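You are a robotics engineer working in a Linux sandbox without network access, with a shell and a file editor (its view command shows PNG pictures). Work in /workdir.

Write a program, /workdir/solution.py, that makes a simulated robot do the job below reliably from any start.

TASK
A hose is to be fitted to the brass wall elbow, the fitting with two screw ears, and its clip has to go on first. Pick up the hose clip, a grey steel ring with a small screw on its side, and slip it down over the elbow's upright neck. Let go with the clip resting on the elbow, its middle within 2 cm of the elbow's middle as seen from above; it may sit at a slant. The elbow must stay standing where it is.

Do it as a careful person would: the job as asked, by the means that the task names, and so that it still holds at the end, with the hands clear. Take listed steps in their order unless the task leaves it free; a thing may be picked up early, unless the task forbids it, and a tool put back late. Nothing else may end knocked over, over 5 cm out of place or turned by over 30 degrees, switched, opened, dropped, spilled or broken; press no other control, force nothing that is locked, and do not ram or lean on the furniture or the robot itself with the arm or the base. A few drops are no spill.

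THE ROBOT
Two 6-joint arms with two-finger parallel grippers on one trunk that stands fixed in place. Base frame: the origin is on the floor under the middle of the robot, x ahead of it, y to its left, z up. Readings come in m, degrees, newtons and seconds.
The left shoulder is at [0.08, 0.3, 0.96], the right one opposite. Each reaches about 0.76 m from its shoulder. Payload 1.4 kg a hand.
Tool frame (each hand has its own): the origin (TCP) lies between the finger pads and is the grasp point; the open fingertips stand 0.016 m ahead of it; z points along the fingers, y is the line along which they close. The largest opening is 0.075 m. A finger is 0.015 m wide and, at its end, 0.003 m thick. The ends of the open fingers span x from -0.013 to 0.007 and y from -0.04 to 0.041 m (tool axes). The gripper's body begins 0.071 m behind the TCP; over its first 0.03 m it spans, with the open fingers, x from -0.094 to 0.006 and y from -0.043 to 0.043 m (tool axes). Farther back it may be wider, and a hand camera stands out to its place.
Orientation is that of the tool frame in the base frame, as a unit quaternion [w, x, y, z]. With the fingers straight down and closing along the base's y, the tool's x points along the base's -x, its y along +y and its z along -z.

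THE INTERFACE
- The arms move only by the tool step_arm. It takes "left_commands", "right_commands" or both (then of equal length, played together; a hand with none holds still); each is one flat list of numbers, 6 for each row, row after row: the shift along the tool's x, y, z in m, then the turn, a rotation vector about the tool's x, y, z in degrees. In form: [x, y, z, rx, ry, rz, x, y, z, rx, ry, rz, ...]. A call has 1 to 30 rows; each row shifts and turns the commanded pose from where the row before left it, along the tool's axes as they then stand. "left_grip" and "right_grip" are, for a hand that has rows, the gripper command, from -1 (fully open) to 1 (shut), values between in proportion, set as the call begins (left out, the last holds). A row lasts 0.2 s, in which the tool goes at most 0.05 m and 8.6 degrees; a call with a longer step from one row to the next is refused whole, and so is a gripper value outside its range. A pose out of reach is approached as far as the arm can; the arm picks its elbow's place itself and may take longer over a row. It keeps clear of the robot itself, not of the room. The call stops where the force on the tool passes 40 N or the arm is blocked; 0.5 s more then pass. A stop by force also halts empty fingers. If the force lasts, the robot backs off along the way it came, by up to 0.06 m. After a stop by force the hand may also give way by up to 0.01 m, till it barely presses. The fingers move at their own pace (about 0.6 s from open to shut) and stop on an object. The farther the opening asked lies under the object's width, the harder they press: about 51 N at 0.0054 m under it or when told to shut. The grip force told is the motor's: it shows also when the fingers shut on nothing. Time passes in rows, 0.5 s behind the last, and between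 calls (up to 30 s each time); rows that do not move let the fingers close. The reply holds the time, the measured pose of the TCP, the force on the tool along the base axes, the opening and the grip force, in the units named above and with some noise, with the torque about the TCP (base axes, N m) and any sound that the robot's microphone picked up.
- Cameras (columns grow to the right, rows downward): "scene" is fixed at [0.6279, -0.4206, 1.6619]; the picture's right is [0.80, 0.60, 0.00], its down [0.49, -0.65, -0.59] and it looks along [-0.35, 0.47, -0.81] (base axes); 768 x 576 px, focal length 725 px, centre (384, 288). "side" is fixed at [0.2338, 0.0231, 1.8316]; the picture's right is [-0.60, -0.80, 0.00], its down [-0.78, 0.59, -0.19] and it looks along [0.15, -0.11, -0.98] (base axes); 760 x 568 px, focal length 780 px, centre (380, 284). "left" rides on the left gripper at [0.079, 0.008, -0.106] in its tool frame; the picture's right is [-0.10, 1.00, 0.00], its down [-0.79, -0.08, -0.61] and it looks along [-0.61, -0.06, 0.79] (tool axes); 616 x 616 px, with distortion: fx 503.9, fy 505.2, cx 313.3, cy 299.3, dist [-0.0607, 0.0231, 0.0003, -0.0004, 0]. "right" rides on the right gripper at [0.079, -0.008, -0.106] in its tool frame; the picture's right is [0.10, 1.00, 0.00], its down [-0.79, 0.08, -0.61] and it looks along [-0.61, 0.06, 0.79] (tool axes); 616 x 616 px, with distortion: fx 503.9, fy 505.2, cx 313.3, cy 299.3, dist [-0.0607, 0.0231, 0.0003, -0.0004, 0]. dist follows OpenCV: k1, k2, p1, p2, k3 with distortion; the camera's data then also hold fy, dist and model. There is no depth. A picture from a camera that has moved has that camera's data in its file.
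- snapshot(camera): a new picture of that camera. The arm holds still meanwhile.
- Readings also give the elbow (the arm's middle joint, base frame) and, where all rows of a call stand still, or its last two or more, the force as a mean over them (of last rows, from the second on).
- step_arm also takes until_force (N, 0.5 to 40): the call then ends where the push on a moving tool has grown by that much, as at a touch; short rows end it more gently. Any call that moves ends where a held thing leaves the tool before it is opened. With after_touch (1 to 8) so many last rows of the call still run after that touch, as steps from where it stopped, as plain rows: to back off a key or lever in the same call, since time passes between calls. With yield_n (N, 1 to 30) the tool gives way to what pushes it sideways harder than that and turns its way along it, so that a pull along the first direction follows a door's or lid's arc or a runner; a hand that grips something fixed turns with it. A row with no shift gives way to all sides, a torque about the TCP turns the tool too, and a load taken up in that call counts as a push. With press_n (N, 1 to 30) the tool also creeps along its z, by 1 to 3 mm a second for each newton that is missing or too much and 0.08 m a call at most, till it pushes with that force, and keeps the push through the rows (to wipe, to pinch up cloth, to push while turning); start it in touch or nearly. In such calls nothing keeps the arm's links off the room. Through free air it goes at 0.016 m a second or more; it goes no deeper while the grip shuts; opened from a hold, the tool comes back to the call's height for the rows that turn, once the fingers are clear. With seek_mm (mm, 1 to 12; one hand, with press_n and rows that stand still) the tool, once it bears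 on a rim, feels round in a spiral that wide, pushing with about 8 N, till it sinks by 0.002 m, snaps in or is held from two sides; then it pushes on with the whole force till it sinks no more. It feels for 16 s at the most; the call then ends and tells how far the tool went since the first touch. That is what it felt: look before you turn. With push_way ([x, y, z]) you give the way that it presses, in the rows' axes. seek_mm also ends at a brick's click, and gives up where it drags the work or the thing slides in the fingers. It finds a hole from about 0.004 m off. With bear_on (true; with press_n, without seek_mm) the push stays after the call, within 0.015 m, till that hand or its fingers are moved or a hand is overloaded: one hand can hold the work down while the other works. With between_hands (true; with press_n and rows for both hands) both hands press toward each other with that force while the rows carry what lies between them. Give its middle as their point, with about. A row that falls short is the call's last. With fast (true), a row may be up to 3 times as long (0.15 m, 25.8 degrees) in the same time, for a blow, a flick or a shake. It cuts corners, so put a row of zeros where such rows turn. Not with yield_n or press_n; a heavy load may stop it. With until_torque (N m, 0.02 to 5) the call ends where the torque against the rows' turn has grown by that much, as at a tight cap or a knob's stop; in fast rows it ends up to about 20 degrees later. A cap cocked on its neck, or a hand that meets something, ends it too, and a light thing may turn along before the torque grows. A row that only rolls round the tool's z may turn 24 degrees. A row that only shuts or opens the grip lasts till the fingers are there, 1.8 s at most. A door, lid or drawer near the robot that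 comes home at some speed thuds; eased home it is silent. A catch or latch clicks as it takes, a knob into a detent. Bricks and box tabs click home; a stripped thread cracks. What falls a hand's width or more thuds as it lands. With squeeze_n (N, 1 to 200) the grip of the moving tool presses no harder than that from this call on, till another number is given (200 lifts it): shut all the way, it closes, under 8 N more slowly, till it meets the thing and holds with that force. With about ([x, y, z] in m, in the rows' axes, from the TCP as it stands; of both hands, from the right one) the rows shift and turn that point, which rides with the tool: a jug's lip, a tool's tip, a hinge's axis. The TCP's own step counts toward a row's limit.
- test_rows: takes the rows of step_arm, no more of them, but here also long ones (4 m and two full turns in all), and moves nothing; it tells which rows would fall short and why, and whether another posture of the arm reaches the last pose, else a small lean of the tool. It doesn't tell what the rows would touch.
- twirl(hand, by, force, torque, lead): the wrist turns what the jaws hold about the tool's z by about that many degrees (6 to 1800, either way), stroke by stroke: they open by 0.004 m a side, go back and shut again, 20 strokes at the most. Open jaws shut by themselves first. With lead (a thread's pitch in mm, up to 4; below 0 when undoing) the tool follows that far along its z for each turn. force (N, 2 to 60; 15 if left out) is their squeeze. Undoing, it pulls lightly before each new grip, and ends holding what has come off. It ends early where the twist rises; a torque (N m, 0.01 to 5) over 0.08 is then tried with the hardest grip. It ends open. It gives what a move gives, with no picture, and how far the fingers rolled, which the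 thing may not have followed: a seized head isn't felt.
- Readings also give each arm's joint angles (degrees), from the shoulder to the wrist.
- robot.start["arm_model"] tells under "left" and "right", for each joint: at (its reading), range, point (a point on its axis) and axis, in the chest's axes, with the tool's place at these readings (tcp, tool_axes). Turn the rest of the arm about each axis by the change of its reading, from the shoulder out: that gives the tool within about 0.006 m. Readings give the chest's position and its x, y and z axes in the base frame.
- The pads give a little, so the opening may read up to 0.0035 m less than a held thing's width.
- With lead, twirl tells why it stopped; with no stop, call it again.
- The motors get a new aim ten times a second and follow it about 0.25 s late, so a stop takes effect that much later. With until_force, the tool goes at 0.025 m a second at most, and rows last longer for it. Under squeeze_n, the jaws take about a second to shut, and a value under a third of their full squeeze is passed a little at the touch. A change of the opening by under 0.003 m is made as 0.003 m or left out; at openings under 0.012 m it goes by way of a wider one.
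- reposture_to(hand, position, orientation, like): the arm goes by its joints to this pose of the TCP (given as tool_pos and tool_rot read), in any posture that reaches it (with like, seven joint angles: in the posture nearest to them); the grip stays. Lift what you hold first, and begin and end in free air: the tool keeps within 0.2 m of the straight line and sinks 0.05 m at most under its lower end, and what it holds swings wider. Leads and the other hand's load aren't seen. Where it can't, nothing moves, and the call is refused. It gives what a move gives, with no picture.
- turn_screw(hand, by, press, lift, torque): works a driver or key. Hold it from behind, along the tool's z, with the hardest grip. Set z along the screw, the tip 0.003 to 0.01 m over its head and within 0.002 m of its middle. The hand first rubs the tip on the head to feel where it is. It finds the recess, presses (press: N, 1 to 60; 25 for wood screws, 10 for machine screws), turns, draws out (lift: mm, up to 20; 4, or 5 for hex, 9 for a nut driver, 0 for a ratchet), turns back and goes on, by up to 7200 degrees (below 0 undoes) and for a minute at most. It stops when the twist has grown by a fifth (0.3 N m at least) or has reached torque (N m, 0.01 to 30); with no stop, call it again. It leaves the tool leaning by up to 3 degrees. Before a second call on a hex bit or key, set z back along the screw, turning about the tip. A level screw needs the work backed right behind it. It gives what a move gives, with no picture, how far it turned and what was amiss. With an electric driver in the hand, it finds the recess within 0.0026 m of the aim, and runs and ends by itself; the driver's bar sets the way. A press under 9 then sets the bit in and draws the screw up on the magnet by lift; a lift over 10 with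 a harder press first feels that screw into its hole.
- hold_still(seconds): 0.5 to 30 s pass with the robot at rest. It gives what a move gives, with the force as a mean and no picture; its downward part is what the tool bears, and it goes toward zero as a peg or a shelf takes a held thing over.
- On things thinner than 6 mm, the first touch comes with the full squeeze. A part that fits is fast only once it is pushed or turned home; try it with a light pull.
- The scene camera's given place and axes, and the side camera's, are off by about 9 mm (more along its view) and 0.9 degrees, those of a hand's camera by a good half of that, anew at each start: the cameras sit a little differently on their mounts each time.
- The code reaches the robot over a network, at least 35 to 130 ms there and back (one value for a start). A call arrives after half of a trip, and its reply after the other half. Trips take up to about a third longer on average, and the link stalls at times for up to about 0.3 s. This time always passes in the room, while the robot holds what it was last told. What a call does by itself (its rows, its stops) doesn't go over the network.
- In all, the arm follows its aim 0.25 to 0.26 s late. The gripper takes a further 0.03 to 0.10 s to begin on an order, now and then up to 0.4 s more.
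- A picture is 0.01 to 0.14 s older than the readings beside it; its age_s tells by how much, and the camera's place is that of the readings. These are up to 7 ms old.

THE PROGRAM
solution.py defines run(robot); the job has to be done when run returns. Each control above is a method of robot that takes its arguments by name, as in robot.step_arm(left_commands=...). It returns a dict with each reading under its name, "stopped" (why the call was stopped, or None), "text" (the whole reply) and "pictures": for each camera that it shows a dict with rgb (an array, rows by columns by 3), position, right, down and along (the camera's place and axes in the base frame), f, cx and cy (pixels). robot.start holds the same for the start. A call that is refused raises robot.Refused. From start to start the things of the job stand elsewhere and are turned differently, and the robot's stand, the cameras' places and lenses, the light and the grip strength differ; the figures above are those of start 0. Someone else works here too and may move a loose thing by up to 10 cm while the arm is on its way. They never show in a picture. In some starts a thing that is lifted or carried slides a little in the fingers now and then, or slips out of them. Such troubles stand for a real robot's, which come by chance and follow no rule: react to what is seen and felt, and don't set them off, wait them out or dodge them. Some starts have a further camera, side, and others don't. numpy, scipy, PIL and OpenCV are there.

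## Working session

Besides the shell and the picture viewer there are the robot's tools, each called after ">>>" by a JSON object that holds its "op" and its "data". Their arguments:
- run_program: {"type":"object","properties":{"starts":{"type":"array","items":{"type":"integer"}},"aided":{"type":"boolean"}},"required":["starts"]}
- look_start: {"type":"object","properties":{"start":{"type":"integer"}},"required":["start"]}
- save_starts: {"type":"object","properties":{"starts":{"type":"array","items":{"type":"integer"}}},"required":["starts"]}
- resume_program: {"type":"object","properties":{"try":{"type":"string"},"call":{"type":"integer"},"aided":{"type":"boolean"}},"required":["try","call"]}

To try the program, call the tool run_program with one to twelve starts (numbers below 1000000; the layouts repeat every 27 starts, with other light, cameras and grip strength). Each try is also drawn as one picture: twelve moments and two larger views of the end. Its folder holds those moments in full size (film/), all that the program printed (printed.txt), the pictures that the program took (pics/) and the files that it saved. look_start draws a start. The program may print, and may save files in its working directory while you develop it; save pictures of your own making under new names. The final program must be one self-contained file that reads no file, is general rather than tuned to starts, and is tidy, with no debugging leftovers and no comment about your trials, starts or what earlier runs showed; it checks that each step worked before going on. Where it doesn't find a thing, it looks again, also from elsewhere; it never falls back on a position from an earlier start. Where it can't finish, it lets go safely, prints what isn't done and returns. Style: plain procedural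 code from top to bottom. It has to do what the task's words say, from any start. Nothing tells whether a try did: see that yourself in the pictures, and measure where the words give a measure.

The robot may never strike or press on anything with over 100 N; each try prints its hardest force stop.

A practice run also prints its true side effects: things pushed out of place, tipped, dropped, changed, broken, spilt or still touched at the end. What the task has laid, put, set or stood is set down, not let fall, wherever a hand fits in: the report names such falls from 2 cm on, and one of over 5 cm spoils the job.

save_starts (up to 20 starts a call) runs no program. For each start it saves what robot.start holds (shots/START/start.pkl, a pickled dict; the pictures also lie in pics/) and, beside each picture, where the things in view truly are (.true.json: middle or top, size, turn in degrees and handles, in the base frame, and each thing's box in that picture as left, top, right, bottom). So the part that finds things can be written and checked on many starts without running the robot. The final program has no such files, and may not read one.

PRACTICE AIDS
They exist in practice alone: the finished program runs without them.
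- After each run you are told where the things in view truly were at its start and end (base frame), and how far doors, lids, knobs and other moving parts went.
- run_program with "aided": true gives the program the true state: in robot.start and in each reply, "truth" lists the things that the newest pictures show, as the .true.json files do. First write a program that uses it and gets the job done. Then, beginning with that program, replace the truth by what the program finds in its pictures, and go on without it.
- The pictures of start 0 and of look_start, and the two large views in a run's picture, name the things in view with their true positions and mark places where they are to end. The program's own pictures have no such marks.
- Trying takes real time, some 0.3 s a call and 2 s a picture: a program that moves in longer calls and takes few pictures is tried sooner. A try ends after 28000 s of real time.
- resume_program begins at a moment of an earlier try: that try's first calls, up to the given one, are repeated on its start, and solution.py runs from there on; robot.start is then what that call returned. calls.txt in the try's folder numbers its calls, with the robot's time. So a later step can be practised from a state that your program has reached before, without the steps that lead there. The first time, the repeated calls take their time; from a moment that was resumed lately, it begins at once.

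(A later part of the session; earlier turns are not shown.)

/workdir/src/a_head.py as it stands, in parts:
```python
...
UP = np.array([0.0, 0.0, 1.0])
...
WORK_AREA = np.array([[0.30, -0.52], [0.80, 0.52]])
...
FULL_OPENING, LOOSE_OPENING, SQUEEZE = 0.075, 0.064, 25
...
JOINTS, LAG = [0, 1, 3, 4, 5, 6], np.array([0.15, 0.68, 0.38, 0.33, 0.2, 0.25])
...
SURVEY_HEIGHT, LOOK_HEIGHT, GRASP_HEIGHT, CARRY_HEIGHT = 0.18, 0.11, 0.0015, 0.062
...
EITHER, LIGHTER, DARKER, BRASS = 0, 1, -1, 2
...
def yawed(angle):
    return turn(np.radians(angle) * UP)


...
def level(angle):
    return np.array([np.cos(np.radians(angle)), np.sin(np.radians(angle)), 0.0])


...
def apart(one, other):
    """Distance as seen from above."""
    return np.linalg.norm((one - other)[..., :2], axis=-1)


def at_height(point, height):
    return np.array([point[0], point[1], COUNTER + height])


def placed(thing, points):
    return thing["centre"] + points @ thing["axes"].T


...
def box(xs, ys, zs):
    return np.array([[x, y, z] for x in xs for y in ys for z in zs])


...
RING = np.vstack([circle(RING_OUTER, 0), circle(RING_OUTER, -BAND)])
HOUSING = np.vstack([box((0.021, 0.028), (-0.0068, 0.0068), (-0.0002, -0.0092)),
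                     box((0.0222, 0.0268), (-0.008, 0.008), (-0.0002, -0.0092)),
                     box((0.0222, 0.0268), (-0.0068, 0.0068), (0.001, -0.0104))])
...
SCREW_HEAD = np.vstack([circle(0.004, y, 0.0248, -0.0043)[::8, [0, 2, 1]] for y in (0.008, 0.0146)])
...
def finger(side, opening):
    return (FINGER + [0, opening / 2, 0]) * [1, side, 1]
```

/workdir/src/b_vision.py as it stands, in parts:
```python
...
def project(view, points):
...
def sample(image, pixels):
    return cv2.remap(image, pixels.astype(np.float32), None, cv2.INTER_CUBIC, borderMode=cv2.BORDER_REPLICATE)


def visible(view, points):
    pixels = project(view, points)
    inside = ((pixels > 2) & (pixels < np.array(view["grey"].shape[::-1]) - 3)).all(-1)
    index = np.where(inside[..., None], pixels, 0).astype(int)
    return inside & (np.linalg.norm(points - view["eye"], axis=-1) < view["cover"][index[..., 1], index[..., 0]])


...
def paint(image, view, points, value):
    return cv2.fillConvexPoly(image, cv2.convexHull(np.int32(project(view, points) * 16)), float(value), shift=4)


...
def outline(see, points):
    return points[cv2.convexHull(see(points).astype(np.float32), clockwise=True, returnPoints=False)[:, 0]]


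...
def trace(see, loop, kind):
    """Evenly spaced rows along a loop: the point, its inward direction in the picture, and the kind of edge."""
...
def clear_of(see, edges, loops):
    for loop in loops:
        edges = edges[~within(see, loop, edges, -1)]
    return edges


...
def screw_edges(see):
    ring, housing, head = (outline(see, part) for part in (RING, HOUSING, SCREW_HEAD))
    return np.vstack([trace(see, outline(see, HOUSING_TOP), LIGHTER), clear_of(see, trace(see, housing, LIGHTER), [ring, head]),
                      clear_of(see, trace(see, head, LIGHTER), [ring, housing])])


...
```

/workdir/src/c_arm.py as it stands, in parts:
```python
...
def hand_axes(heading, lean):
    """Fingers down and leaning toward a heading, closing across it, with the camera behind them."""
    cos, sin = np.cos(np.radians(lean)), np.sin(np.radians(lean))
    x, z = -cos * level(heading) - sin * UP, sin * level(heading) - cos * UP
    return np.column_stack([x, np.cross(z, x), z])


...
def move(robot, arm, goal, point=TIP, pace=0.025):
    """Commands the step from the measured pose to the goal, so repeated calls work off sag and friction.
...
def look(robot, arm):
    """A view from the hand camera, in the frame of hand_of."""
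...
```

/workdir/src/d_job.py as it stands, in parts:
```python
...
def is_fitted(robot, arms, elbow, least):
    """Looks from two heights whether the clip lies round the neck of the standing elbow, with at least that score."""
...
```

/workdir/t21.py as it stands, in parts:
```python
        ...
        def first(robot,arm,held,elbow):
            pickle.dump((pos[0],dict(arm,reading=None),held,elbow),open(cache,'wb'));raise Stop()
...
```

```bash
cd /workdir && cp -r src src_v6 && awk 'length>120 {print FILENAME": "FNR": "length": "$0}' src/*.py
```

```text
src/a_head.py: 31: 121: SURVEY = [(0.6, -0.08), (0.58, -0.3), (0.45, -0.3), (0.45, -0.08), (0.45, 0.12), (0.45, 0.32), (0.58, 0.32), (0.6, 0.12)]
src/a_head.py: 121: 129: CLIP_PARTS = [np.roll(RING.reshape(2, -1, 3), k, 1)[:, :2].reshape(-1, 3) for k in range(len(RING) // 2)] + [HOUSING, SCREW_HEAD]
src/a_head.py: 135: 127:                        box((0.007,), (-0.046, 0.046), (-0.03, -0.05)), box((0.065, 0.093), (-0.02, 0, 0.02), (-0.096, -0.12))])
src/b_vision.py: 9: 121:     return {"eye": np.array(picture["position"]), "axes": axes, "centre": np.array([picture["cx"], picture["cy"]]) - 0.5,
src/b_vision.py: 10: 129:             "focal": np.array([picture["f"], picture.get("fy", picture["f"])]), "dist": np.array(picture.get("dist", [0.0] * 5)),
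src/b_vision.py: 11: 136:             "grey": rgb.mean(2), "brass": rgb @ np.float32([-0.6, 2.0, -1.4]), "warm": (rgb[..., 0] - rgb[..., 2]) / (rgb.mean(2) + 10),
src/b_vision.py: 88: 122:     return np.column_stack([np.interp(at, run, column) for column in loop.T] + [inward_of(sides), np.full(len(at), kind)])
src/b_vision.py: 111: 128:     return np.vstack([trace(see, outline(see, HOUSING_TOP), LIGHTER), clear_of(see, trace(see, housing, LIGHTER), [ring, head]),
src/b_vision.py: 116: 123:     return np.vstack([clear_of(see, ring_edges(see), [outline(see, HOUSING), outline(see, SCREW_HEAD)]), screw_edges(see)])
src/b_vision.py: 124: 123:                      + [clear_of(see, trace(see, loop, BRASS), loops[:k] + loops[k + 1:]) for k, loop in enumerate(loops)])
src/b_vision.py: 132: 122:     profile = sum(np.where(kind == BRASS, sample(view["brass"], line + k * along), sample(view["grey"], line + k * along))
src/b_vision.py: 145: 123:     `reach` is about how far off the guess may look, `doubt` how far its place, height, tilt and spin (radians) may be off.
src/b_vision.py: 159: 125:         jacobian = np.column_stack([((project(view, centre + spokes + 1e-5 * motion) - pixels) * edges[:, 3:5]).sum(1) / 1e-5
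src/b_vision.py: 167: 133:             change = np.linalg.solve(jacobian.T * weight @ jacobian + np.diag(prior), jacobian.T @ (weight * target) - prior * drift)
src/b_vision.py: 174: 126:     return max((found for found in fits if found and found["score"] >= least), key=lambda found: found["score"], default=None)
src/b_vision.py: 208: 127:         return (visible(view, points) * (strength ** 2 * np.exp(-0.5 * (offsets / 1.8) ** 2)).max(1)).sum() / (len(edges) + 10)
src/b_vision.py: 217: 124:     return dict(ring, score=ring["score"] - 1.5 * max(0, np.median(sample(view["warm"], project(view, near)[None])) - 0.15))
src/b_vision.py: 257: 128:     normals = [turn(np.radians(tilt) * level(angle)) @ UP for tilt in range(10, 71, 10) for angle in range(0, 360, 600 // tilt)]
src/b_vision.py: 263: 121:     """Places on the counter with a patch of brass colour of about the elbow's size, the most strongly coloured first."""
src/b_vision.py: 273: 126:             if area > 100 and 0.0003 < size < 0.003 and (WORK_AREA[0] < place[:2]).all() and (place[:2] < WORK_AREA[1]).all():
src/b_vision.py: 292: 125:     fits = [fit(view, clip_edges, guess, reach, (0.003, 0.003, 0.03, 0.15)) for guess in guesses for reach in (0.001, 0.003)]
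src/b_vision.py: 297: 121:     """The clip in the fingers: where it last was, unless a pose that has slid or tipped a little fits clearly better."""
src/b_vision.py: 307: 122:     guesses = [{"centre": np.array([0, aside, -0.003 - 0.018 * np.sin(tilt)]), "axes": yawed(angle) @ turn([0, -tilt, 0])}
src/b_vision.py: 309: 128:     rings = sorted((fit(view, ring_edges, carried(guess, elbow), 0.0015) for guess in guesses), key=lambda ring: -ring["score"])
src/b_vision.py: 322: 125:         pattern = paint(np.ones_like(light), view, placed(hand, finger(side, FULL_OPENING)), 0)[y - 12:y + 36, x - 24:x + 24]
src/c_arm.py: 10: 125:            "pivots": chest + np.array(model["point"])[JOINTS] @ axes.T, "spindles": np.array(model["axis"])[JOINTS] @ axes.T,
src/c_arm.py: 11: 127:            "tcp": chest + axes @ model["tcp"], "tool": Rotation.from_matrix(axes @ np.array(model["tool_axes"]).T).as_matrix()}
src/c_arm.py: 60: 128:     """Whether the joint model gets to a pose with its joints clear of their stops and its middle joint still bent that much."""
src/c_arm.py: 82: 124:     """The extra step that takes up the lag of the joints that a step turns round (shift and rotation vector, base axes)."""
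src/c_arm.py: 122: 133:     arm["reading"] = robot.step_arm(**{arm["hand"] + "_commands": [0.0] * 18, arm["hand"] + "_grip": 1 - 2 * opening / FULL_OPENING},
src/c_arm.py: 141: 139:         move(robot, arm, {"centre": at_height(arm["pivots"][0] + 0.22 * level(heading), 0.11), "axes": hand_axes(heading, 15)}, pace=0.035)
src/d_job.py: 62: 124:     The screw lies ahead of the fingers, behind them or flat against one, since at other angles it would twist the ring out.
src/d_job.py: 97: 137:         print(f"  fingertips {1000 * height:.1f} mm over the counter, {1000 * off:.1f} mm off the way, score {seen['score']:.2f}")  # dev
src/d_job.py: 119: 253:     print(f"  held {clip and round(clip['score'], 2)}", clip and np.round(1000 * (relative(clip, hand_of(arm))["centre"] - arm["grasped"]["centre"]), 1), clip and round(angle_between(relative(clip, hand_of(arm))["axes"], arm["grasped"]["axes"])))  # dev
src/d_job.py: 178: 144:     print("  standing", ring and (np.round(ring["centre"], 3), round(ring["score"], 2), round(bearing(ring["axes"][:, 2]))), bool(poses))  # dev
src/d_job.py: 193: 122:     """The hand with the ring's lower edge at a height over a point: level, or tipped slightly if the reach needs that."""
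src/d_job.py: 207: 122:     """Lowers the clip to the counter on the way that it came from `origin`, as near the elbow as is safe and in reach."""
src/d_job.py: 212: 127:         poses = [carry_pose(arm, elbow["centre"] + way * back, height) for height in (CARRY_HEIGHT, 0.03, 0.015, 0.007, 0.003)]
src/d_job.py: 267: 207:         print(f"  gap {1000 * gap:.1f} off {1000 * error @ ahead:.1f} {1000 * error @ np.cross(UP, ahead):.1f} slant {slant(held_clip(arm)):.1f} pushed {1000 * pushed:.1f} score {elbow['score']:.2f}")  # dev
src/d_job.py: 318: 122:             print(f"The clip rests round the neck, {1000 * apart(clip['centre'], seen['centre']):.0f} mm off its middle.")
src/d_job.py: 339: 130:             return None if is_fitted(robot, arms, elbow, 0.42) else "the clip neither lies on the counter nor sits round the neck"
```

```bash
cd /workdir && cp solution.py /tmp/before.py && cat > /tmp/wrap.py <<'EOF'
import io
def sub(path, pairs):
    s = open(path).read()
    for a, b in pairs:
        assert s.count(a) == 1, (path, a, s.count(a))
        s = s.replace(a, b)
    open(path, "w").write(s)

sub("src/a_head.py", [
('(0.45, -0.08), (0.45, 0.12), (0.45, 0.32), (0.58, 0.32), (0.6, 0.12)]', '(0.45, -0.08),\n          (0.45, 0.12), (0.45, 0.32), (0.58, 0.32), (0.6, 0.12)]'),
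('CLIP_PARTS = [np.roll(RING.reshape(2, -1, 3), k, 1)[:, :2].reshape(-1, 3) for k in range(len(RING) // 2)] + [HOUSING, SCREW_HEAD]',
 'CLIP_PARTS = [np.roll(RING.reshape(2, -1, 3), k, 1)[:, :2].reshape(-1, 3)\n              for k in range(len(RING) // 2)] + [HOUSING, SCREW_HEAD]'),
('(-0.03, -0.05)), box((0.065', '(-0.03, -0.05)),\n                       box((0.065'),
])
sub("src/b_vision.py", [
('''    return {"eye": np.array(picture["position"]), "axes": axes, "centre": np.array([picture["cx"], picture["cy"]]) - 0.5,
            "focal": np.array([picture["f"], picture.get("fy", picture["f"])]), "dist": np.array(picture.get("dist", [0.0] * 5)),
            "grey": rgb.mean(2), "brass": rgb @ np.float32([-0.6, 2.0, -1.4]), "warm": (rgb[..., 0] - rgb[..., 2]) / (rgb.mean(2) + 10),
''', '''    return {"eye": np.array(picture["position"]), "axes": axes,
            "centre": np.array([picture["cx"], picture["cy"]]) - 0.5,
            "focal": np.array([picture["f"], picture.get("fy", picture["f"])]),
            "dist": np.array(picture.get("dist", [0.0] * 5)),
            "grey": rgb.mean(2), "brass": rgb @ np.float32([-0.6, 2.0, -1.4]),
            "warm": (rgb[..., 0] - rgb[..., 2]) / (rgb.mean(2) + 10),
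'''),
('for column in loop.T] + [inward_of', 'for column in loop.T]\n                           + [inward_of'),
('LIGHTER), clear_of(see, trace(see, housing, LIGHTER), [ring, head]),', 'LIGHTER),\n                      clear_of(see, trace(see, housing, LIGHTER), [ring, head]),'),
('outline(see, SCREW_HEAD)]), screw_edges(see)])', 'outline(see, SCREW_HEAD)]),\n                      screw_edges(see)])'),
('loops[:k] + loops[k + 1:]) for k, loop', 'loops[:k] + loops[k + 1:])\n                        for k, loop'),
('line + k * along), sample(view["grey"], line + k * along))\n                  for k in (-1, 0, 1)) / 3', 'line + k * along),\n                           sample(view["grey"], line + k * along)) for k in (-1, 0, 1)) / 3'),
('`reach` is about how far off the guess may look, `doubt` how far its place, height, tilt and spin (radians) may be off.',
 '`reach` is about how far off the guess may look.\n    `doubt` is how far its place, height, tilt and spin (radians) may be off.'),
('''        jacobian = np.column_stack([((project(view, centre + spokes + 1e-5 * motion) - pixels) * edges[:, 3:5]).sum(1) / 1e-5
                                    for motion in motions])''',
 '''        jacobian = np.column_stack([
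            ((project(view, centre + spokes + 1e-5 * motion) - pixels) * edges[:, 3:5]).sum(1) / 1e-5
            for motion in motions])'''),
('+ np.diag(prior), jacobian.T @ (weight * target)', '+ np.diag(prior),\n                                     jacobian.T @ (weight * target)'),
('found["score"] >= least), key=lambda', 'found["score"] >= least),\n               key=lambda'),
('''        return (visible(view, points) * (strength ** 2 * np.exp(-0.5 * (offsets / 1.8) ** 2)).max(1)).sum() / (len(edges) + 10)''',
 '''        match = (strength ** 2 * np.exp(-0.5 * (offsets / 1.8) ** 2)).max(1)
        return (visible(view, points) * match).sum() / (len(edges) + 10)'''),
('''    return dict(ring, score=ring["score"] - 1.5 * max(0, np.median(sample(view["warm"], project(view, near)[None])) - 0.15))''',
 '''    warmth = np.median(sample(view["warm"], project(view, near)[None]))
    return dict(ring, score=ring["score"] - 1.5 * max(0, warmth - 0.15))'''),
('level(angle)) @ UP for tilt in range(10, 71, 10)', 'level(angle)) @ UP\n               for tilt in range(10, 71, 10)'),
("of about the elbow's size, the most strongly coloured first.", "of about the elbow's size, the most colourful first."),
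('''            if area > 100 and 0.0003 < size < 0.003 and (WORK_AREA[0] < place[:2]).all() and (place[:2] < WORK_AREA[1]).all():''',
 '''            in_area = (WORK_AREA[0] < place[:2]).all() and (place[:2] < WORK_AREA[1]).all()
            if area > 100 and 0.0003 < size < 0.003 and in_area:'''),
('(0.003, 0.003, 0.03, 0.15)) for guess in guesses', '(0.003, 0.003, 0.03, 0.15))\n            for guess in guesses'),
('unless a pose that has slid or tipped a little fits clearly better.', 'unless a slightly slid or tipped pose fits clearly better.'),
('0.018 * np.sin(tilt)]), "axes": yawed(angle)', '0.018 * np.sin(tilt)]),\n                "axes": yawed(angle)'),
('0.0015) for guess in guesses), key=lambda ring', '0.0015) for guess in guesses),\n                   key=lambda ring'),
('''        pattern = paint(np.ones_like(light), view, placed(hand, finger(side, FULL_OPENING)), 0)[y - 12:y + 36, x - 24:x + 24]''',
 '''        drawing = paint(np.ones_like(light), view, placed(hand, finger(side, FULL_OPENING)), 0)
        pattern = drawing[y - 12:y + 36, x - 24:x + 24]'''),
])
sub("src/c_arm.py", [
('[JOINTS] @ axes.T, "spindles"', '[JOINTS] @ axes.T,\n           "spindles"'),
('model["tcp"], "tool"', 'model["tcp"],\n           "tool"'),
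("Whether the joint model gets to a pose with its joints clear of their stops and its middle joint still bent that much.",
 "Whether the joint model gets to a pose clear of its stops, with its middle joint still bent that much."),
("The extra step that takes up the lag of the joints that a step turns round (shift and rotation vector, base axes).",
 "The extra step that takes up the lag of joints that a step turns round (shift and rotation vector, base axes)."),
('''    arm["reading"] = robot.step_arm(**{arm["hand"] + "_commands": [0.0] * 18, arm["hand"] + "_grip": 1 - 2 * opening / FULL_OPENING},
                                    squeeze_n=SQUEEZE)''',
 '''    order = {arm["hand"] + "_commands": [0.0] * 18, arm["hand"] + "_grip": 1 - 2 * opening / FULL_OPENING}
    arm["reading"] = robot.step_arm(**order, squeeze_n=SQUEEZE)'''),
('''        move(robot, arm, {"centre": at_height(arm["pivots"][0] + 0.22 * level(heading), 0.11), "axes": hand_axes(heading, 15)}, pace=0.035)''',
 '''        place = at_height(arm["pivots"][0] + 0.22 * level(heading), 0.11)
        move(robot, arm, {"centre": place, "axes": hand_axes(heading, 15)}, pace=0.035)'''),
])
sub("src/d_job.py", [
("flat against one, since at other angles it would twist the ring out.", "flat against one; at other angles it twists the ring out."),
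("level, or tipped slightly if the reach needs that.", "level, or tipped a little for more reach."),
("Lowers the clip to the counter on the way that it came from `origin`, as near the elbow as is safe and in reach.",
 "Lowers the clip to the counter on its way from `origin`, as near the elbow as is safe and in reach."),
('way * back, height) for height in (CARRY_HEIGHT, 0.03', 'way * back, height)\n                 for height in (CARRY_HEIGHT, 0.03'),
('''            print(f"The clip rests round the neck, {1000 * apart(clip['centre'], seen['centre']):.0f} mm off its middle.")''',
 '''            off = apart(clip["centre"], seen["centre"])
            print(f"The clip rests round the neck, {1000 * off:.0f} mm off its middle.")'''),
('''            return None if is_fitted(robot, arms, elbow, 0.42) else "the clip neither lies on the counter nor sits round the neck"''',
 '''            if is_fitted(robot, arms, elbow, 0.42):
                return None
            return "the clip neither lies on the counter nor sits round the neck"'''),
])
EOF
python3 /tmp/wrap.py && ./build.sh final && awk 'length>120 {print FNR": "length}' solution.py; python3 -m py_compile solution.py && python3 -m pyflakes solution.py 2>&1 | head; python3 - <<'EOF'
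import ast, difflib
def norm(p):
    t = ast.parse(open(p).read())
    for n in ast.walk(t):
        if isinstance(n, (ast.FunctionDef, ast.Module)) and n.body and isinstance(n.body[0], ast.Expr) and isinstance(n.body[0].value, ast.Constant):
            n.body = n.body[1:]
    return ast.unparse(t).splitlines()
print("\n".join(l for l in difflib.unified_diff(norm("/tmp/before.py"), norm("/workdir/solution.py"), n=0, lineterm="") if not l.startswith("@@")))
EOF
grep -n -i -E "truth|open\(|pickle|dev|trial|start [0-9]" solution.py; md5sum solution.py
```

```text
python3.13: No module named pyflakes
--- 
+++ 
-        return (visible(view, points) * (strength ** 2 * np.exp(-0.5 * (offsets / 1.8) ** 2)).max(1)).sum() / (len(edges) + 10)
+        match = (strength ** 2 * np.exp(-0.5 * (offsets / 1.8) ** 2)).max(1)
+        return (visible(view, points) * match).sum() / (len(edges) + 10)
-    return dict(ring, score=ring['score'] - 1.5 * max(0, np.median(sample(view['warm'], project(view, near)[None])) - 0.15))
+    warmth = np.median(sample(view['warm'], project(view, near)[None]))
+    return dict(ring, score=ring['score'] - 1.5 * max(0, warmth - 0.15))
-            if area > 100 and 0.0003 < size < 0.003 and (WORK_AREA[0] < place[:2]).all() and (place[:2] < WORK_AREA[1]).all():
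+            in_area = (WORK_AREA[0] < place[:2]).all() and (place[:2] < WORK_AREA[1]).all()
+            if area > 100 and 0.0003 < size < 0.003 and in_area:
-        pattern = paint(np.ones_like(light), view, placed(hand, finger(side, FULL_OPENING)), 0)[y - 12:y + 36, x - 24:x + 24]
+        drawing = paint(np.ones_like(light), view, placed(hand, finger(side, FULL_OPENING)), 0)
+        pattern = drawing[y - 12:y + 36, x - 24:x + 24]
-    arm['reading'] = robot.step_arm(**{arm['hand'] + '_commands': [0.0] * 18, arm['hand'] + '_grip': 1 - 2 * opening / FULL_OPENING}, squeeze_n=SQUEEZE)
+    order = {arm['hand'] + '_commands': [0.0] * 18, arm['hand'] + '_grip': 1 - 2 * opening / FULL_OPENING}
+    arm['reading'] = robot.step_arm(**order, squeeze_n=SQUEEZE)
-        move(robot, arm, {'centre': at_height(arm['pivots'][0] + 0.22 * level(heading), 0.11), 'axes': hand_axes(heading, 15)}, pace=0.035)
+        place = at_height(arm['pivots'][0] + 0.22 * level(heading), 0.11)
+        move(robot, arm, {'centre': place, 'axes': hand_axes(heading, 15)}, pace=0.035)
-            print(f"The clip rests round the neck, {1000 * apart(clip['centre'], seen['centre']):.0f} mm off its middle.")
+            off = apart(clip['centre'], seen['centre'])
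+            print(f'The clip rests round the neck, {1000 * off:.0f} mm off its middle.')
-            return None if is_fitted(robot, arms, elbow, 0.42) else 'the clip neither lies on the counter nor sits round the neck'
+            if is_fitted(robot, arms, elbow, 0.42):
+                return None
+            return 'the clip neither lies on the counter nor sits round the neck'
36aeb22985319ef164fb8223353584c4  solution.py
```

>>> {"op": "run_program", "data": {"starts": [405,406,407,408,409,410,411,412,413,414,415,416], "aided": false}}

```text
start 405: the program ran to its end; ended at 100 s after 64 calls; force stops 0; side effects: none; picture: runs/030_start405/film.png
truly, at the start (base frame, m): hose clip middle [0.489, -0.164, 0.906], turned -37.0 degrees; round brass wall elbow middle [0.446, 0.045, 0.917], turned 90.0 degrees; left door of the right cupboard middle [0.429, -0.201, 0.505], turned to 0.0 degrees (shut 0.0, open 108.0); right door of the left cupboard middle [0.429, 0.201, 0.505], turned to 0.0 degrees (shut 0.0, open 108.0); copper coupling middle [0.725, -0.144, 0.909], turned -90.0 degrees; copper coupling middle [0.701, -0.088, 0.909], turned -67.0 degrees; tee bin middle [0.735, 0.425, 0.926], turned -90.0 degrees
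truly, at the end (base frame, m): hose clip middle [0.441, 0.041, 0.917], turned -34.0 degrees; round brass wall elbow middle [0.446, 0.045, 0.917], turned 90.0 degrees; short copper tube middle [0.516, -0.695, 0.912], turned -92.0 degrees
truly, parts that move: left door of the right cupboard turns from 0 (shut) to 108 (open) degrees: 0 at the start, 0 to 0 on the way, 0 at the end; right door of the left cupboard turns from 0 (shut) to 108 (open) degrees: 0 at the start, 0 to 0 on the way, 0 at the end
Reaching for the clip with the right hand.
The clip rests round the neck, 1 mm off its middle.
Done.

start 406: the program ran to its end; ended at 98 s after 58 calls; force stops 0; side effects: none; picture: runs/030_start406/film.png
truly, at the start (base frame, m): hose clip middle [0.551, 0.003, 0.906], turned -51.0 degrees; round brass wall elbow middle [0.501, 0.218, 0.917], turned -44.0 degrees; left door of the right cupboard middle [0.429, -0.201, 0.505], turned to 0.0 degrees (shut 0.0, open 108.0); right door of the left cupboard middle [0.429, 0.201, 0.505], turned to 0.0 degrees (shut 0.0, open 108.0); copper coupling middle [0.725, -0.144, 0.909], turned -90.0 degrees; tee bin middle [0.735, 0.425, 0.926], turned -90.0 degrees; copper coupling middle [0.701, -0.088, 0.909], turned -67.0 degrees
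truly, at the end (base frame, m): hose clip middle [0.503, 0.216, 0.92], turned -6.0 degrees; round brass wall elbow middle [0.501, 0.218, 0.917], turned -44.0 degrees
truly, parts that move: left door of the right cupboard turns from 0 (shut) to 108 (open) degrees: 0 at the start, 0 to 0 on the way, 0 at the end; right door of the left cupboard turns from 0 (shut) to 108 (open) degrees: 0 at the start, 0 to 0 on the way, 0 at the end; scale power key slides from 0 (shut) to 2 (open) mm: -0 at the start, -0 to -0 on the way, -0 at the end
Reaching for the clip with the left hand.
The clip rests round the neck, 0 mm off its middle.
Done.

start 407: the program ran to its end; ended at 96 s after 64 calls; force stops 0; side effects: none; picture: runs/030_start407/film.png
truly, at the start (base frame, m): hose clip middle [0.538, 0.034, 0.906], turned 168.0 degrees; round brass wall elbow middle [0.556, 0.17, 0.917], turned 163.0 degrees; right door of the left cupboard middle [0.429, 0.251, 0.505], turned to 0.0 degrees (shut 0.0, open 108.0); short copper tube middle [0.516, -0.645, 0.912], turned -92.0 degrees; short copper tube middle [0.488, -0.68, 0.912], turned -88.0 degrees; tube tray middle [0.53, -0.66, 0.911], turned -90.0 degrees; left door of the right cupboard middle [0.429, -0.151, 0.505], turned to 0.0 degrees (shut 0.0, open 108.0); long copper tube middle [0.544, -0.666, 0.912], turned -89.0 degrees; scale power key middle [0.735, -0.38, 0.947], slid to -0.0 (shut 0.0, open 0.002); long copper tube middle [0.572, -0.66, 0.912], turned -90.0 degrees
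truly, at the end (base frame, m): hose clip middle [0.557, 0.172, 0.92], turned 168.0 degrees; round brass wall elbow middle [0.556, 0.17, 0.917], turned 163.0 degrees; short copper tube middle [0.516, -0.645, 0.912], turned -92.0 degrees; short copper tube middle [0.488, -0.68, 0.912], turned -88.0 degrees; tube tray middle [0.53, -0.66, 0.911], turned -90.0 degrees; long copper tube middle [0.544, -0.666, 0.912], turned -89.0 degrees; long copper tube middle [0.572, -0.66, 0.912], turned -90.0 degrees
truly, parts that move: right door of the left cupboard turns from 0 (shut) to 108 (open) degrees: 0 at the start, 0 to 0 on the way, 0 at the end; left door of the right cupboard turns from 0 (shut) to 108 (open) degrees: 0 at the start, 0 to 0 on the way, 0 at the end; scale power key slides from 0 (shut) to 2 (open) mm: -0 at the start, -0 to -0 on the way, -0 at the end
Reaching for the clip with the left hand.
The clip rests round the neck, 1 mm off its middle.
Done.

start 408: the program ran to its end; ended at 117 s after 65 calls; force stops 0; side effects: none; picture: runs/030_start408/film.png
truly, at the start (base frame, m): hose clip middle [0.472, 0.122, 0.906], turned -79.0 degrees; round brass wall elbow middle [0.617, 0.194, 0.917], turned -7.0 degrees; right door of the left cupboard middle [0.429, 0.251, 0.505], turned to 0.0 degrees (shut 0.0, open 108.0); short copper tube middle [0.516, -0.645, 0.912], turned -92.0 degrees; left door of the right cupboard middle [0.429, -0.151, 0.505], turned to 0.0 degrees (shut 0.0, open 108.0); tube tray middle [0.53, -0.66, 0.911], turned -90.0 degrees; long copper tube middle [0.544, -0.666, 0.912], turned -89.0 degrees; scale power key middle [0.735, -0.38, 0.947], slid to -0.0 (shut 0.0, open 0.002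)
truly, at the end (base frame, m): hose clip middle [0.616, 0.198, 0.917], turned -114.0 degrees; round brass wall elbow middle [0.618, 0.194, 0.917], turned -7.0 degrees; short copper tube middle [0.516, -0.645, 0.912], turned -92.0 degrees; short copper tube middle [0.488, -0.68, 0.912], turned -88.0 degrees; tube tray middle [0.53, -0.66, 0.911], turned -90.0 degrees; long copper tube middle [0.544, -0.666, 0.912], turned -89.0 degrees; long copper tube middle [0.572, -0.66, 0.912], turned -90.0 degrees
truly, parts that move: right door of the left cupboard turns from 0 (shut) to 108 (open) degrees: 0 at the start, 0 to 0 on the way, 0 at the end; left door of the right cupboard turns from 0 (shut) to 108 (open) degrees: 0 at the start, 0 to 0 on the way, 0 at the end; scale power key slides from 0 (shut) to 2 (open) mm: -0 at the start, -0 to -0 on the way, -0 at the end
Reaching for the clip with the left hand.
The clip is not where it was, or the way to it is blocked.
Reaching for the clip with the left hand.
The clip rests round the neck, 1 mm off its middle.
Done.

start 409: the program ran to its end; ended at 90 s after 58 calls; force stops 0; side effects: none; picture: runs/030_start409/film.png
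truly, at the start (base frame, m): hose clip middle [0.589, -0.034, 0.906], turned 151.0 degrees; round brass wall elbow middle [0.488, 0.18, 0.917], turned -40.0 degrees; left door of the right cupboard middle [0.479, -0.201, 0.505], turned to 0.0 degrees (shut 0.0, open 108.0); right door of the left cupboard middle [0.479, 0.201, 0.505], turned to 0.0 degrees (shut 0.0, open 108.0); tee bin middle [0.785, 0.425, 0.926], turned -90.0 degrees; copper coupling middle [0.775, -0.144, 0.909], turned -90.0 degrees; copper coupling middle [0.751, -0.088, 0.909], turned -67.0 degrees; scale power key middle [0.785, -0.43, 0.947], slid to -0.0 (shut 0.0, open 0.002); copper coupling middle [0.773, -0.12, 0.909], turned 178.0 degrees; copper coupling middle [0.739, -0.053, 0.909], turned -113.0 degrees; copper coupling middle [0.81, -0.194, 0.909], turned -93.0 degrees; copper coupling middle [0.774, -0.097, 0.909], turned -90.0 degrees; copper coupling middle [0.797, -0.147, 0.909], turned -71.0 degrees; tare key middle [0.785, -0.475, 0.947], slid to -0.0 (shut 0.0, open 0.002); copper coupling middle [0.757, -0.059, 0.909], turned -111.0 degrees; copper slip coupling middle [0.819, -0.167, 0.909], turned -163.0 degrees
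truly, at the end (base frame, m): hose clip middle [0.489, 0.187, 0.917], turned 170.0 degrees; round brass wall elbow middle [0.488, 0.18, 0.917], turned -40.0 degrees
truly, parts that move: left door of the right cupboard turns from 0 (shut) to 108 (open) degrees: 0 at the start, 0 to 0 on the way, 0 at the end; right door of the left cupboard turns from 0 (shut) to 108 (open) degrees: 0 at the start, 0 to 0 on the way, 0 at the end; scale power key slides from 0 (shut) to 2 (open) mm: -0 at the start, -0 to -0 on the way, -0 at the end; tare key slides from 0 (shut) to 2 (open) mm: -0 at the start, -0 to -0 on the way, -0 at the end
Reaching for the clip with the left hand.
The clip rests round the neck, 3 mm off its middle.
Done.

start 410: the program ran to its end; ended at 88 s after 55 calls; force stops 0; side effects: none; picture: runs/030_start410/film.png
truly, at the start (base frame, m): hose clip middle [0.653, -0.308, 0.906], turned -169.0 degrees; round brass wall elbow middle [0.591, -0.084, 0.917], turned -114.0 degrees; left door of the right cupboard middle [0.479, -0.201, 0.505], turned to 0.0 degrees (shut 0.0, open 108.0); right door of the left cupboard middle [0.479, 0.201, 0.505], turned to 0.0 degrees (shut 0.0, open 108.0); copper coupling middle [0.775, -0.144, 0.909], turned -90.0 degrees; copper coupling middle [0.751, -0.088, 0.909], turned -67.0 degrees; scale power key middle [0.785, -0.43, 0.947], slid to -0.0 (shut 0.0, open 0.002); copper coupling middle [0.773, -0.12, 0.909], turned 178.0 degrees; copper coupling middle [0.739, -0.053, 0.909], turned -113.0 degrees; copper coupling middle [0.81, -0.194, 0.909], turned -93.0 degrees; copper coupling middle [0.774, -0.097, 0.909], turned -90.0 degrees; copper coupling middle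 [0.797, -0.147, 0.909], turned -71.0 degrees; tare key middle [0.785, -0.475, 0.947], slid to -0.0 (shut 0.0, open 0.002); short copper tube middle [0.566, -0.695, 0.912], turned -92.0 degrees; copper coupling middle [0.757, -0.059, 0.909], turned -111.0 degrees; copper slip coupling middle [0.819, -0.167, 0.909], turned -163.0 degrees
truly, at the end (base frame, m): hose clip middle [0.592, -0.082, 0.921], turned -157.0 degrees; round brass wall elbow middle [0.591, -0.084, 0.917], turned -114.0 degrees
truly, parts that move: left door of the right cupboard turns from 0 (shut) to 108 (open) degrees: 0 at the start, 0 to 0 on the way, 0 at the end; right door of the left cupboard turns from 0 (shut) to 108 (open) degrees: 0 at the start, 0 to 0 on the way, 0 at the end; scale power key slides from 0 (shut) to 2 (open) mm: -0 at the start, -0 to -0 on the way, -0 at the end; tare key slides from 0 (shut) to 2 (open) mm: -0 at the start, -0 to -0 on the way, -0 at the end; sample key slides from 0 (shut) to 2 (open) mm: -0 at the start, -0 to -0 on the way, -0 at the end
Reaching for the clip with the right hand.
The clip rests round the neck, 1 mm off its middle.
Done.

start 411: the program ran to its end; ended at 98 s after 67 calls; force stops 0; side effects: none; picture: runs/030_start411/film.png
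truly, at the start (base frame, m): hose clip middle [0.623, -0.291, 0.906], turned 97.0 degrees; round brass wall elbow middle [0.505, -0.058, 0.917], turned -136.0 degrees; left door of the right cupboard middle [0.429, -0.251, 0.505], turned to 0.0 degrees (shut 0.0, open 108.0); right door of the left cupboard middle [0.429, 0.151, 0.505], turned to 0.0 degrees (shut 0.0, open 108.0); copper coupling middle [0.701, -0.138, 0.909], turned -67.0 degrees; copper coupling middle [0.689, -0.103, 0.909], turned -113.0 degrees; copper coupling middle [0.725, -0.194, 0.909], turned -90.0 degrees; hand brush middle [0.6, 0.35, 0.553], turned -86.0 degrees; copper coupling middle [0.723, -0.17, 0.909], turned 178.0 degrees; tee bin middle [0.735, 0.375, 0.926], turned -90.0 degrees; copper coupling middle [0.707, -0.109, 0.909], turned -111.0 degrees; copper coupling middle [0.724, -0.147, 0.909], turned -90.0 degrees
truly, at the end (base frame, m): hose clip middle [0.51, -0.058, 0.917], turned 117.0 degrees; round brass wall elbow middle [0.505, -0.058, 0.917], turned -136.0 degrees; bench rag middle [0.516, 0.708, 0.901], its own corners [[0.413, 0.842, 0.901], [0.409, 0.585, 0.901], [0.611, 0.578, 0.901], [0.616, 0.834, 0.902]], 100% lying open
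truly, parts that move: left door of the right cupboard turns from 0 (shut) to 108 (open) degrees: 0 at the start, 0 to 0 on the way, 0 at the end; right door of the left cupboard turns from 0 (shut) to 108 (open) degrees: 0 at the start, 0 to 0 on the way, 0 at the end
Reaching for the clip with the right hand.
The clip rests round the neck, 2 mm off its middle.
Done.

start 412: the program ran to its end; ended at 188 s after 122 calls; force stops 0; side effects: none; picture: runs/030_start412/film.png
truly, at the start (base frame, m): hose clip middle [0.543, -0.098, 0.906], turned 2.0 degrees; round brass wall elbow middle [0.481, -0.014, 0.917], turned -12.0 degrees; left door of the right cupboard middle [0.429, -0.251, 0.505], turned to 0.0 degrees (shut 0.0, open 108.0); right door of the left cupboard middle [0.429, 0.151, 0.505], turned to 0.0 degrees (shut 0.0, open 108.0); copper coupling middle [0.701, -0.138, 0.909], turned -67.0 degrees; copper coupling middle [0.689, -0.103, 0.909], turned -113.0 degrees; copper coupling middle [0.725, -0.194, 0.909], turned -90.0 degrees; hand brush middle [0.6, 0.35, 0.553], turned -86.0 degrees; copper coupling middle [0.723, -0.17, 0.909], turned 178.0 degrees; copper coupling middle [0.707, -0.109, 0.909], turned -111.0 degrees; copper coupling middle [0.724, -0.147, 0.909], turned -90.0 degrees
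truly, at the end (base frame, m): hose clip middle [0.48, -0.013, 0.919], turned -44.0 degrees; round brass wall elbow middle [0.482, -0.013, 0.917], turned -12.0 degrees
truly, parts that move: left door of the right cupboard turns from 0 (shut) to 108 (open) degrees: 0 at the start, 0 to 0 on the way, 0 at the end; right door of the left cupboard turns from 0 (shut) to 108 (open) degrees: 0 at the start, 0 to 0 on the way, 0 at the end
Reaching for the clip with the right hand.
The clip is not where it was, or the way to it is blocked.
Reaching for the clip with the right hand.
The clip is not in the fingers.
Reaching for the clip with the right hand.
The clip is not in the fingers.
Reaching for the clip with the right hand.
The clip rests round the neck, 1 mm off its middle.
Done.

start 413: the program ran to its end; ended at 93 s after 62 calls; force stops 0; side effects: none; picture: runs/030_start413/film.png
truly, at the start (base frame, m): hose clip middle [0.58, -0.024, 0.906], turned 97.0 degrees; round brass wall elbow middle [0.484, 0.005, 0.917], turned 105.0 degrees; left door of the right cupboard middle [0.429, -0.201, 0.505], turned to 0.0 degrees (shut 0.0, open 108.0); right door of the left cupboard middle [0.429, 0.201, 0.505], turned to 0.0 degrees (shut 0.0, open 108.0); copper coupling middle [0.725, -0.144, 0.909], turned -90.0 degrees; copper coupling middle [0.701, -0.088, 0.909], turned -67.0 degrees
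truly, at the end (base frame, m): hose clip middle [0.486, 0.006, 0.92], turned 105.0 degrees; round brass wall elbow middle [0.485, 0.006, 0.917], turned 105.0 degrees; short copper tube middle [0.516, -0.695, 0.912], turned -92.0 degrees
truly, parts that move: left door of the right cupboard turns from 0 (shut) to 108 (open) degrees: 0 at the start, 0 to 0 on the way, 0 at the end; right door of the left cupboard turns from 0 (shut) to 108 (open) degrees: 0 at the start, 0 to 0 on the way, 0 at the end
Reaching for the clip with the right hand.
The clip rests round the neck, 1 mm off its middle.
Done.

start 414: the program ran to its end; ended at 115 s after 68 calls; force stops 0; side effects: none; picture: runs/030_start414/film.png
truly, at the start (base frame, m): hose clip middle [0.492, 0.077, 0.906], turned 139.0 degrees; round brass wall elbow middle [0.606, 0.266, 0.917], turned 149.0 degrees; right door of the left cupboard middle [0.479, 0.201, 0.505], turned to 0.0 degrees (shut 0.0, open 108.0); left door of the right cupboard middle [0.479, -0.201, 0.505], turned to 0.0 degrees (shut 0.0, open 108.0); copper coupling middle [0.775, -0.144, 0.909], turned -90.0 degrees; tee bin middle [0.785, 0.425, 0.926], turned -90.0 degrees; copper coupling middle [0.751, -0.088, 0.909], turned -67.0 degrees; copper coupling middle [0.773, -0.12, 0.909], turned 178.0 degrees; copper coupling middle [0.739, -0.053, 0.909], turned -113.0 degrees; copper coupling middle [0.81, -0.194, 0.909], turned -93.0 degrees; copper coupling middle [0.774, -0.097, 0.909], turned -90.0 degrees; copper coupling middle [0.797, -0.147, 0.909], turned -71.0 degrees; copper coupling middle [0.757, -0.059, 0.909], turned -111.0 degrees; copper slip coupling middle [0.819, -0.167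, 0.909], turned -163.0 degrees; copper coupling middle [0.775, -0.066, 0.909], turned -112.0 degrees; copper coupling middle [0.816, -0.144, 0.909], turned -73.0 degrees
truly, at the end (base frame, m): hose clip middle [0.606, 0.267, 0.919], turned -179.0 degrees; round brass wall elbow middle [0.607, 0.266, 0.917], turned 149.0 degrees
truly, parts that move: right door of the left cupboard turns from 0 (shut) to 108 (open) degrees: 0 at the start, 0 to 0 on the way, 0 at the end; left door of the right cupboard turns from 0 (shut) to 108 (open) degrees: 0 at the start, 0 to 0 on the way, 0 at the end
Reaching for the clip with the left hand.
The clip rests round the neck, 1 mm off its middle.
Done.

start 415: the program ran to its end; ended at 126 s after 67 calls; force stops 0; side effects: none; picture: runs/030_start415/film.png
truly, at the start (base frame, m): hose clip middle [0.46, -0.267, 0.906], turned -53.0 degrees; round brass wall elbow middle [0.438, 0.036, 0.917], turned 96.0 degrees; left door of the right cupboard middle [0.429, -0.201, 0.505], turned to 0.0 degrees (shut 0.0, open 108.0); right door of the left cupboard middle [0.429, 0.201, 0.505], turned to 0.0 degrees (shut 0.0, open 108.0); short copper tube middle [0.516, -0.695, 0.912], turned -92.0 degrees; copper coupling middle [0.725, -0.144, 0.909], turned -90.0 degrees; copper coupling middle [0.701, -0.088, 0.909], turned -67.0 degrees
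truly, at the end (base frame, m): hose clip middle [0.437, 0.033, 0.918], turned 29.0 degrees; round brass wall elbow middle [0.438, 0.036, 0.917], turned 96.0 degrees; short copper tube middle [0.516, -0.695, 0.912], turned -92.0 degrees; short copper tube middle [0.488, -0.73, 0.912], turned -88.0 degrees
truly, parts that move: left door of the right cupboard turns from 0 (shut) to 108 (open) degrees: 0 at the start, 0 to 0 on the way, 0 at the end; right door of the left cupboard turns from 0 (shut) to 108 (open) degrees: 0 at the start, 0 to 0 on the way, 0 at the end; scale power key slides from 0 (shut) to 2 (open) mm: -0 at the start, -0 to -0 on the way, -0 at the end; tare key slides from 0 (shut) to 2 (open) mm: -0 at the start, -0 to -0 on the way, -0 at the end; sample key slides from 0 (shut) to 2 (open) mm: -0 at the start, -0 to -0 on the way, -0 at the end
Reaching for the clip with the right hand.
The clip is not where it was, or the way to it is blocked.
Reaching for the clip with the right hand.
The clip is not where it was, or the way to it is blocked.
Reaching for the clip with the right hand.
The clip rests round the neck, 2 mm off its middle.
Done.

start 416: the program ran to its end; ended at 132 s after 69 calls; force stops 0; side effects: none; picture: runs/030_start416/film.png
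truly, at the start (base frame, m): hose clip middle [0.579, -0.073, 0.906], turned -3.0 degrees; round brass wall elbow middle [0.5, 0.121, 0.917], turned -158.0 degrees; left door of the right cupboard middle [0.429, -0.201, 0.505], turned to 0.0 degrees (shut 0.0, open 108.0); right door of the left cupboard middle [0.429, 0.201, 0.505], turned to 0.0 degrees (shut 0.0, open 108.0); copper coupling middle [0.725, -0.144, 0.909], turned -90.0 degrees; copper coupling middle [0.701, -0.088, 0.909], turned -67.0 degrees; tee bin middle [0.735, 0.425, 0.926], turned -90.0 degrees
truly, at the end (base frame, m): hose clip middle [0.5, 0.115, 0.917], turned -19.0 degrees; round brass wall elbow middle [0.5, 0.121, 0.917], turned -158.0 degrees; short copper tube middle [0.516, -0.695, 0.912], turned -92.0 degrees
truly, parts that move: left door of the right cupboard turns from 0 (shut) to 108 (open) degrees: 0 at the start, 0 to 0 on the way, 0 at the end; right door of the left cupboard turns from 0 (shut) to 108 (open) degrees: 0 at the start, 0 to 0 on the way, 0 at the end
Reaching for the clip with the right hand.
The clip is not where it was, or the way to it is blocked.
Reaching for the clip with the left hand.
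The clip rests round the neck, 1 mm off its middle.
Done.
```

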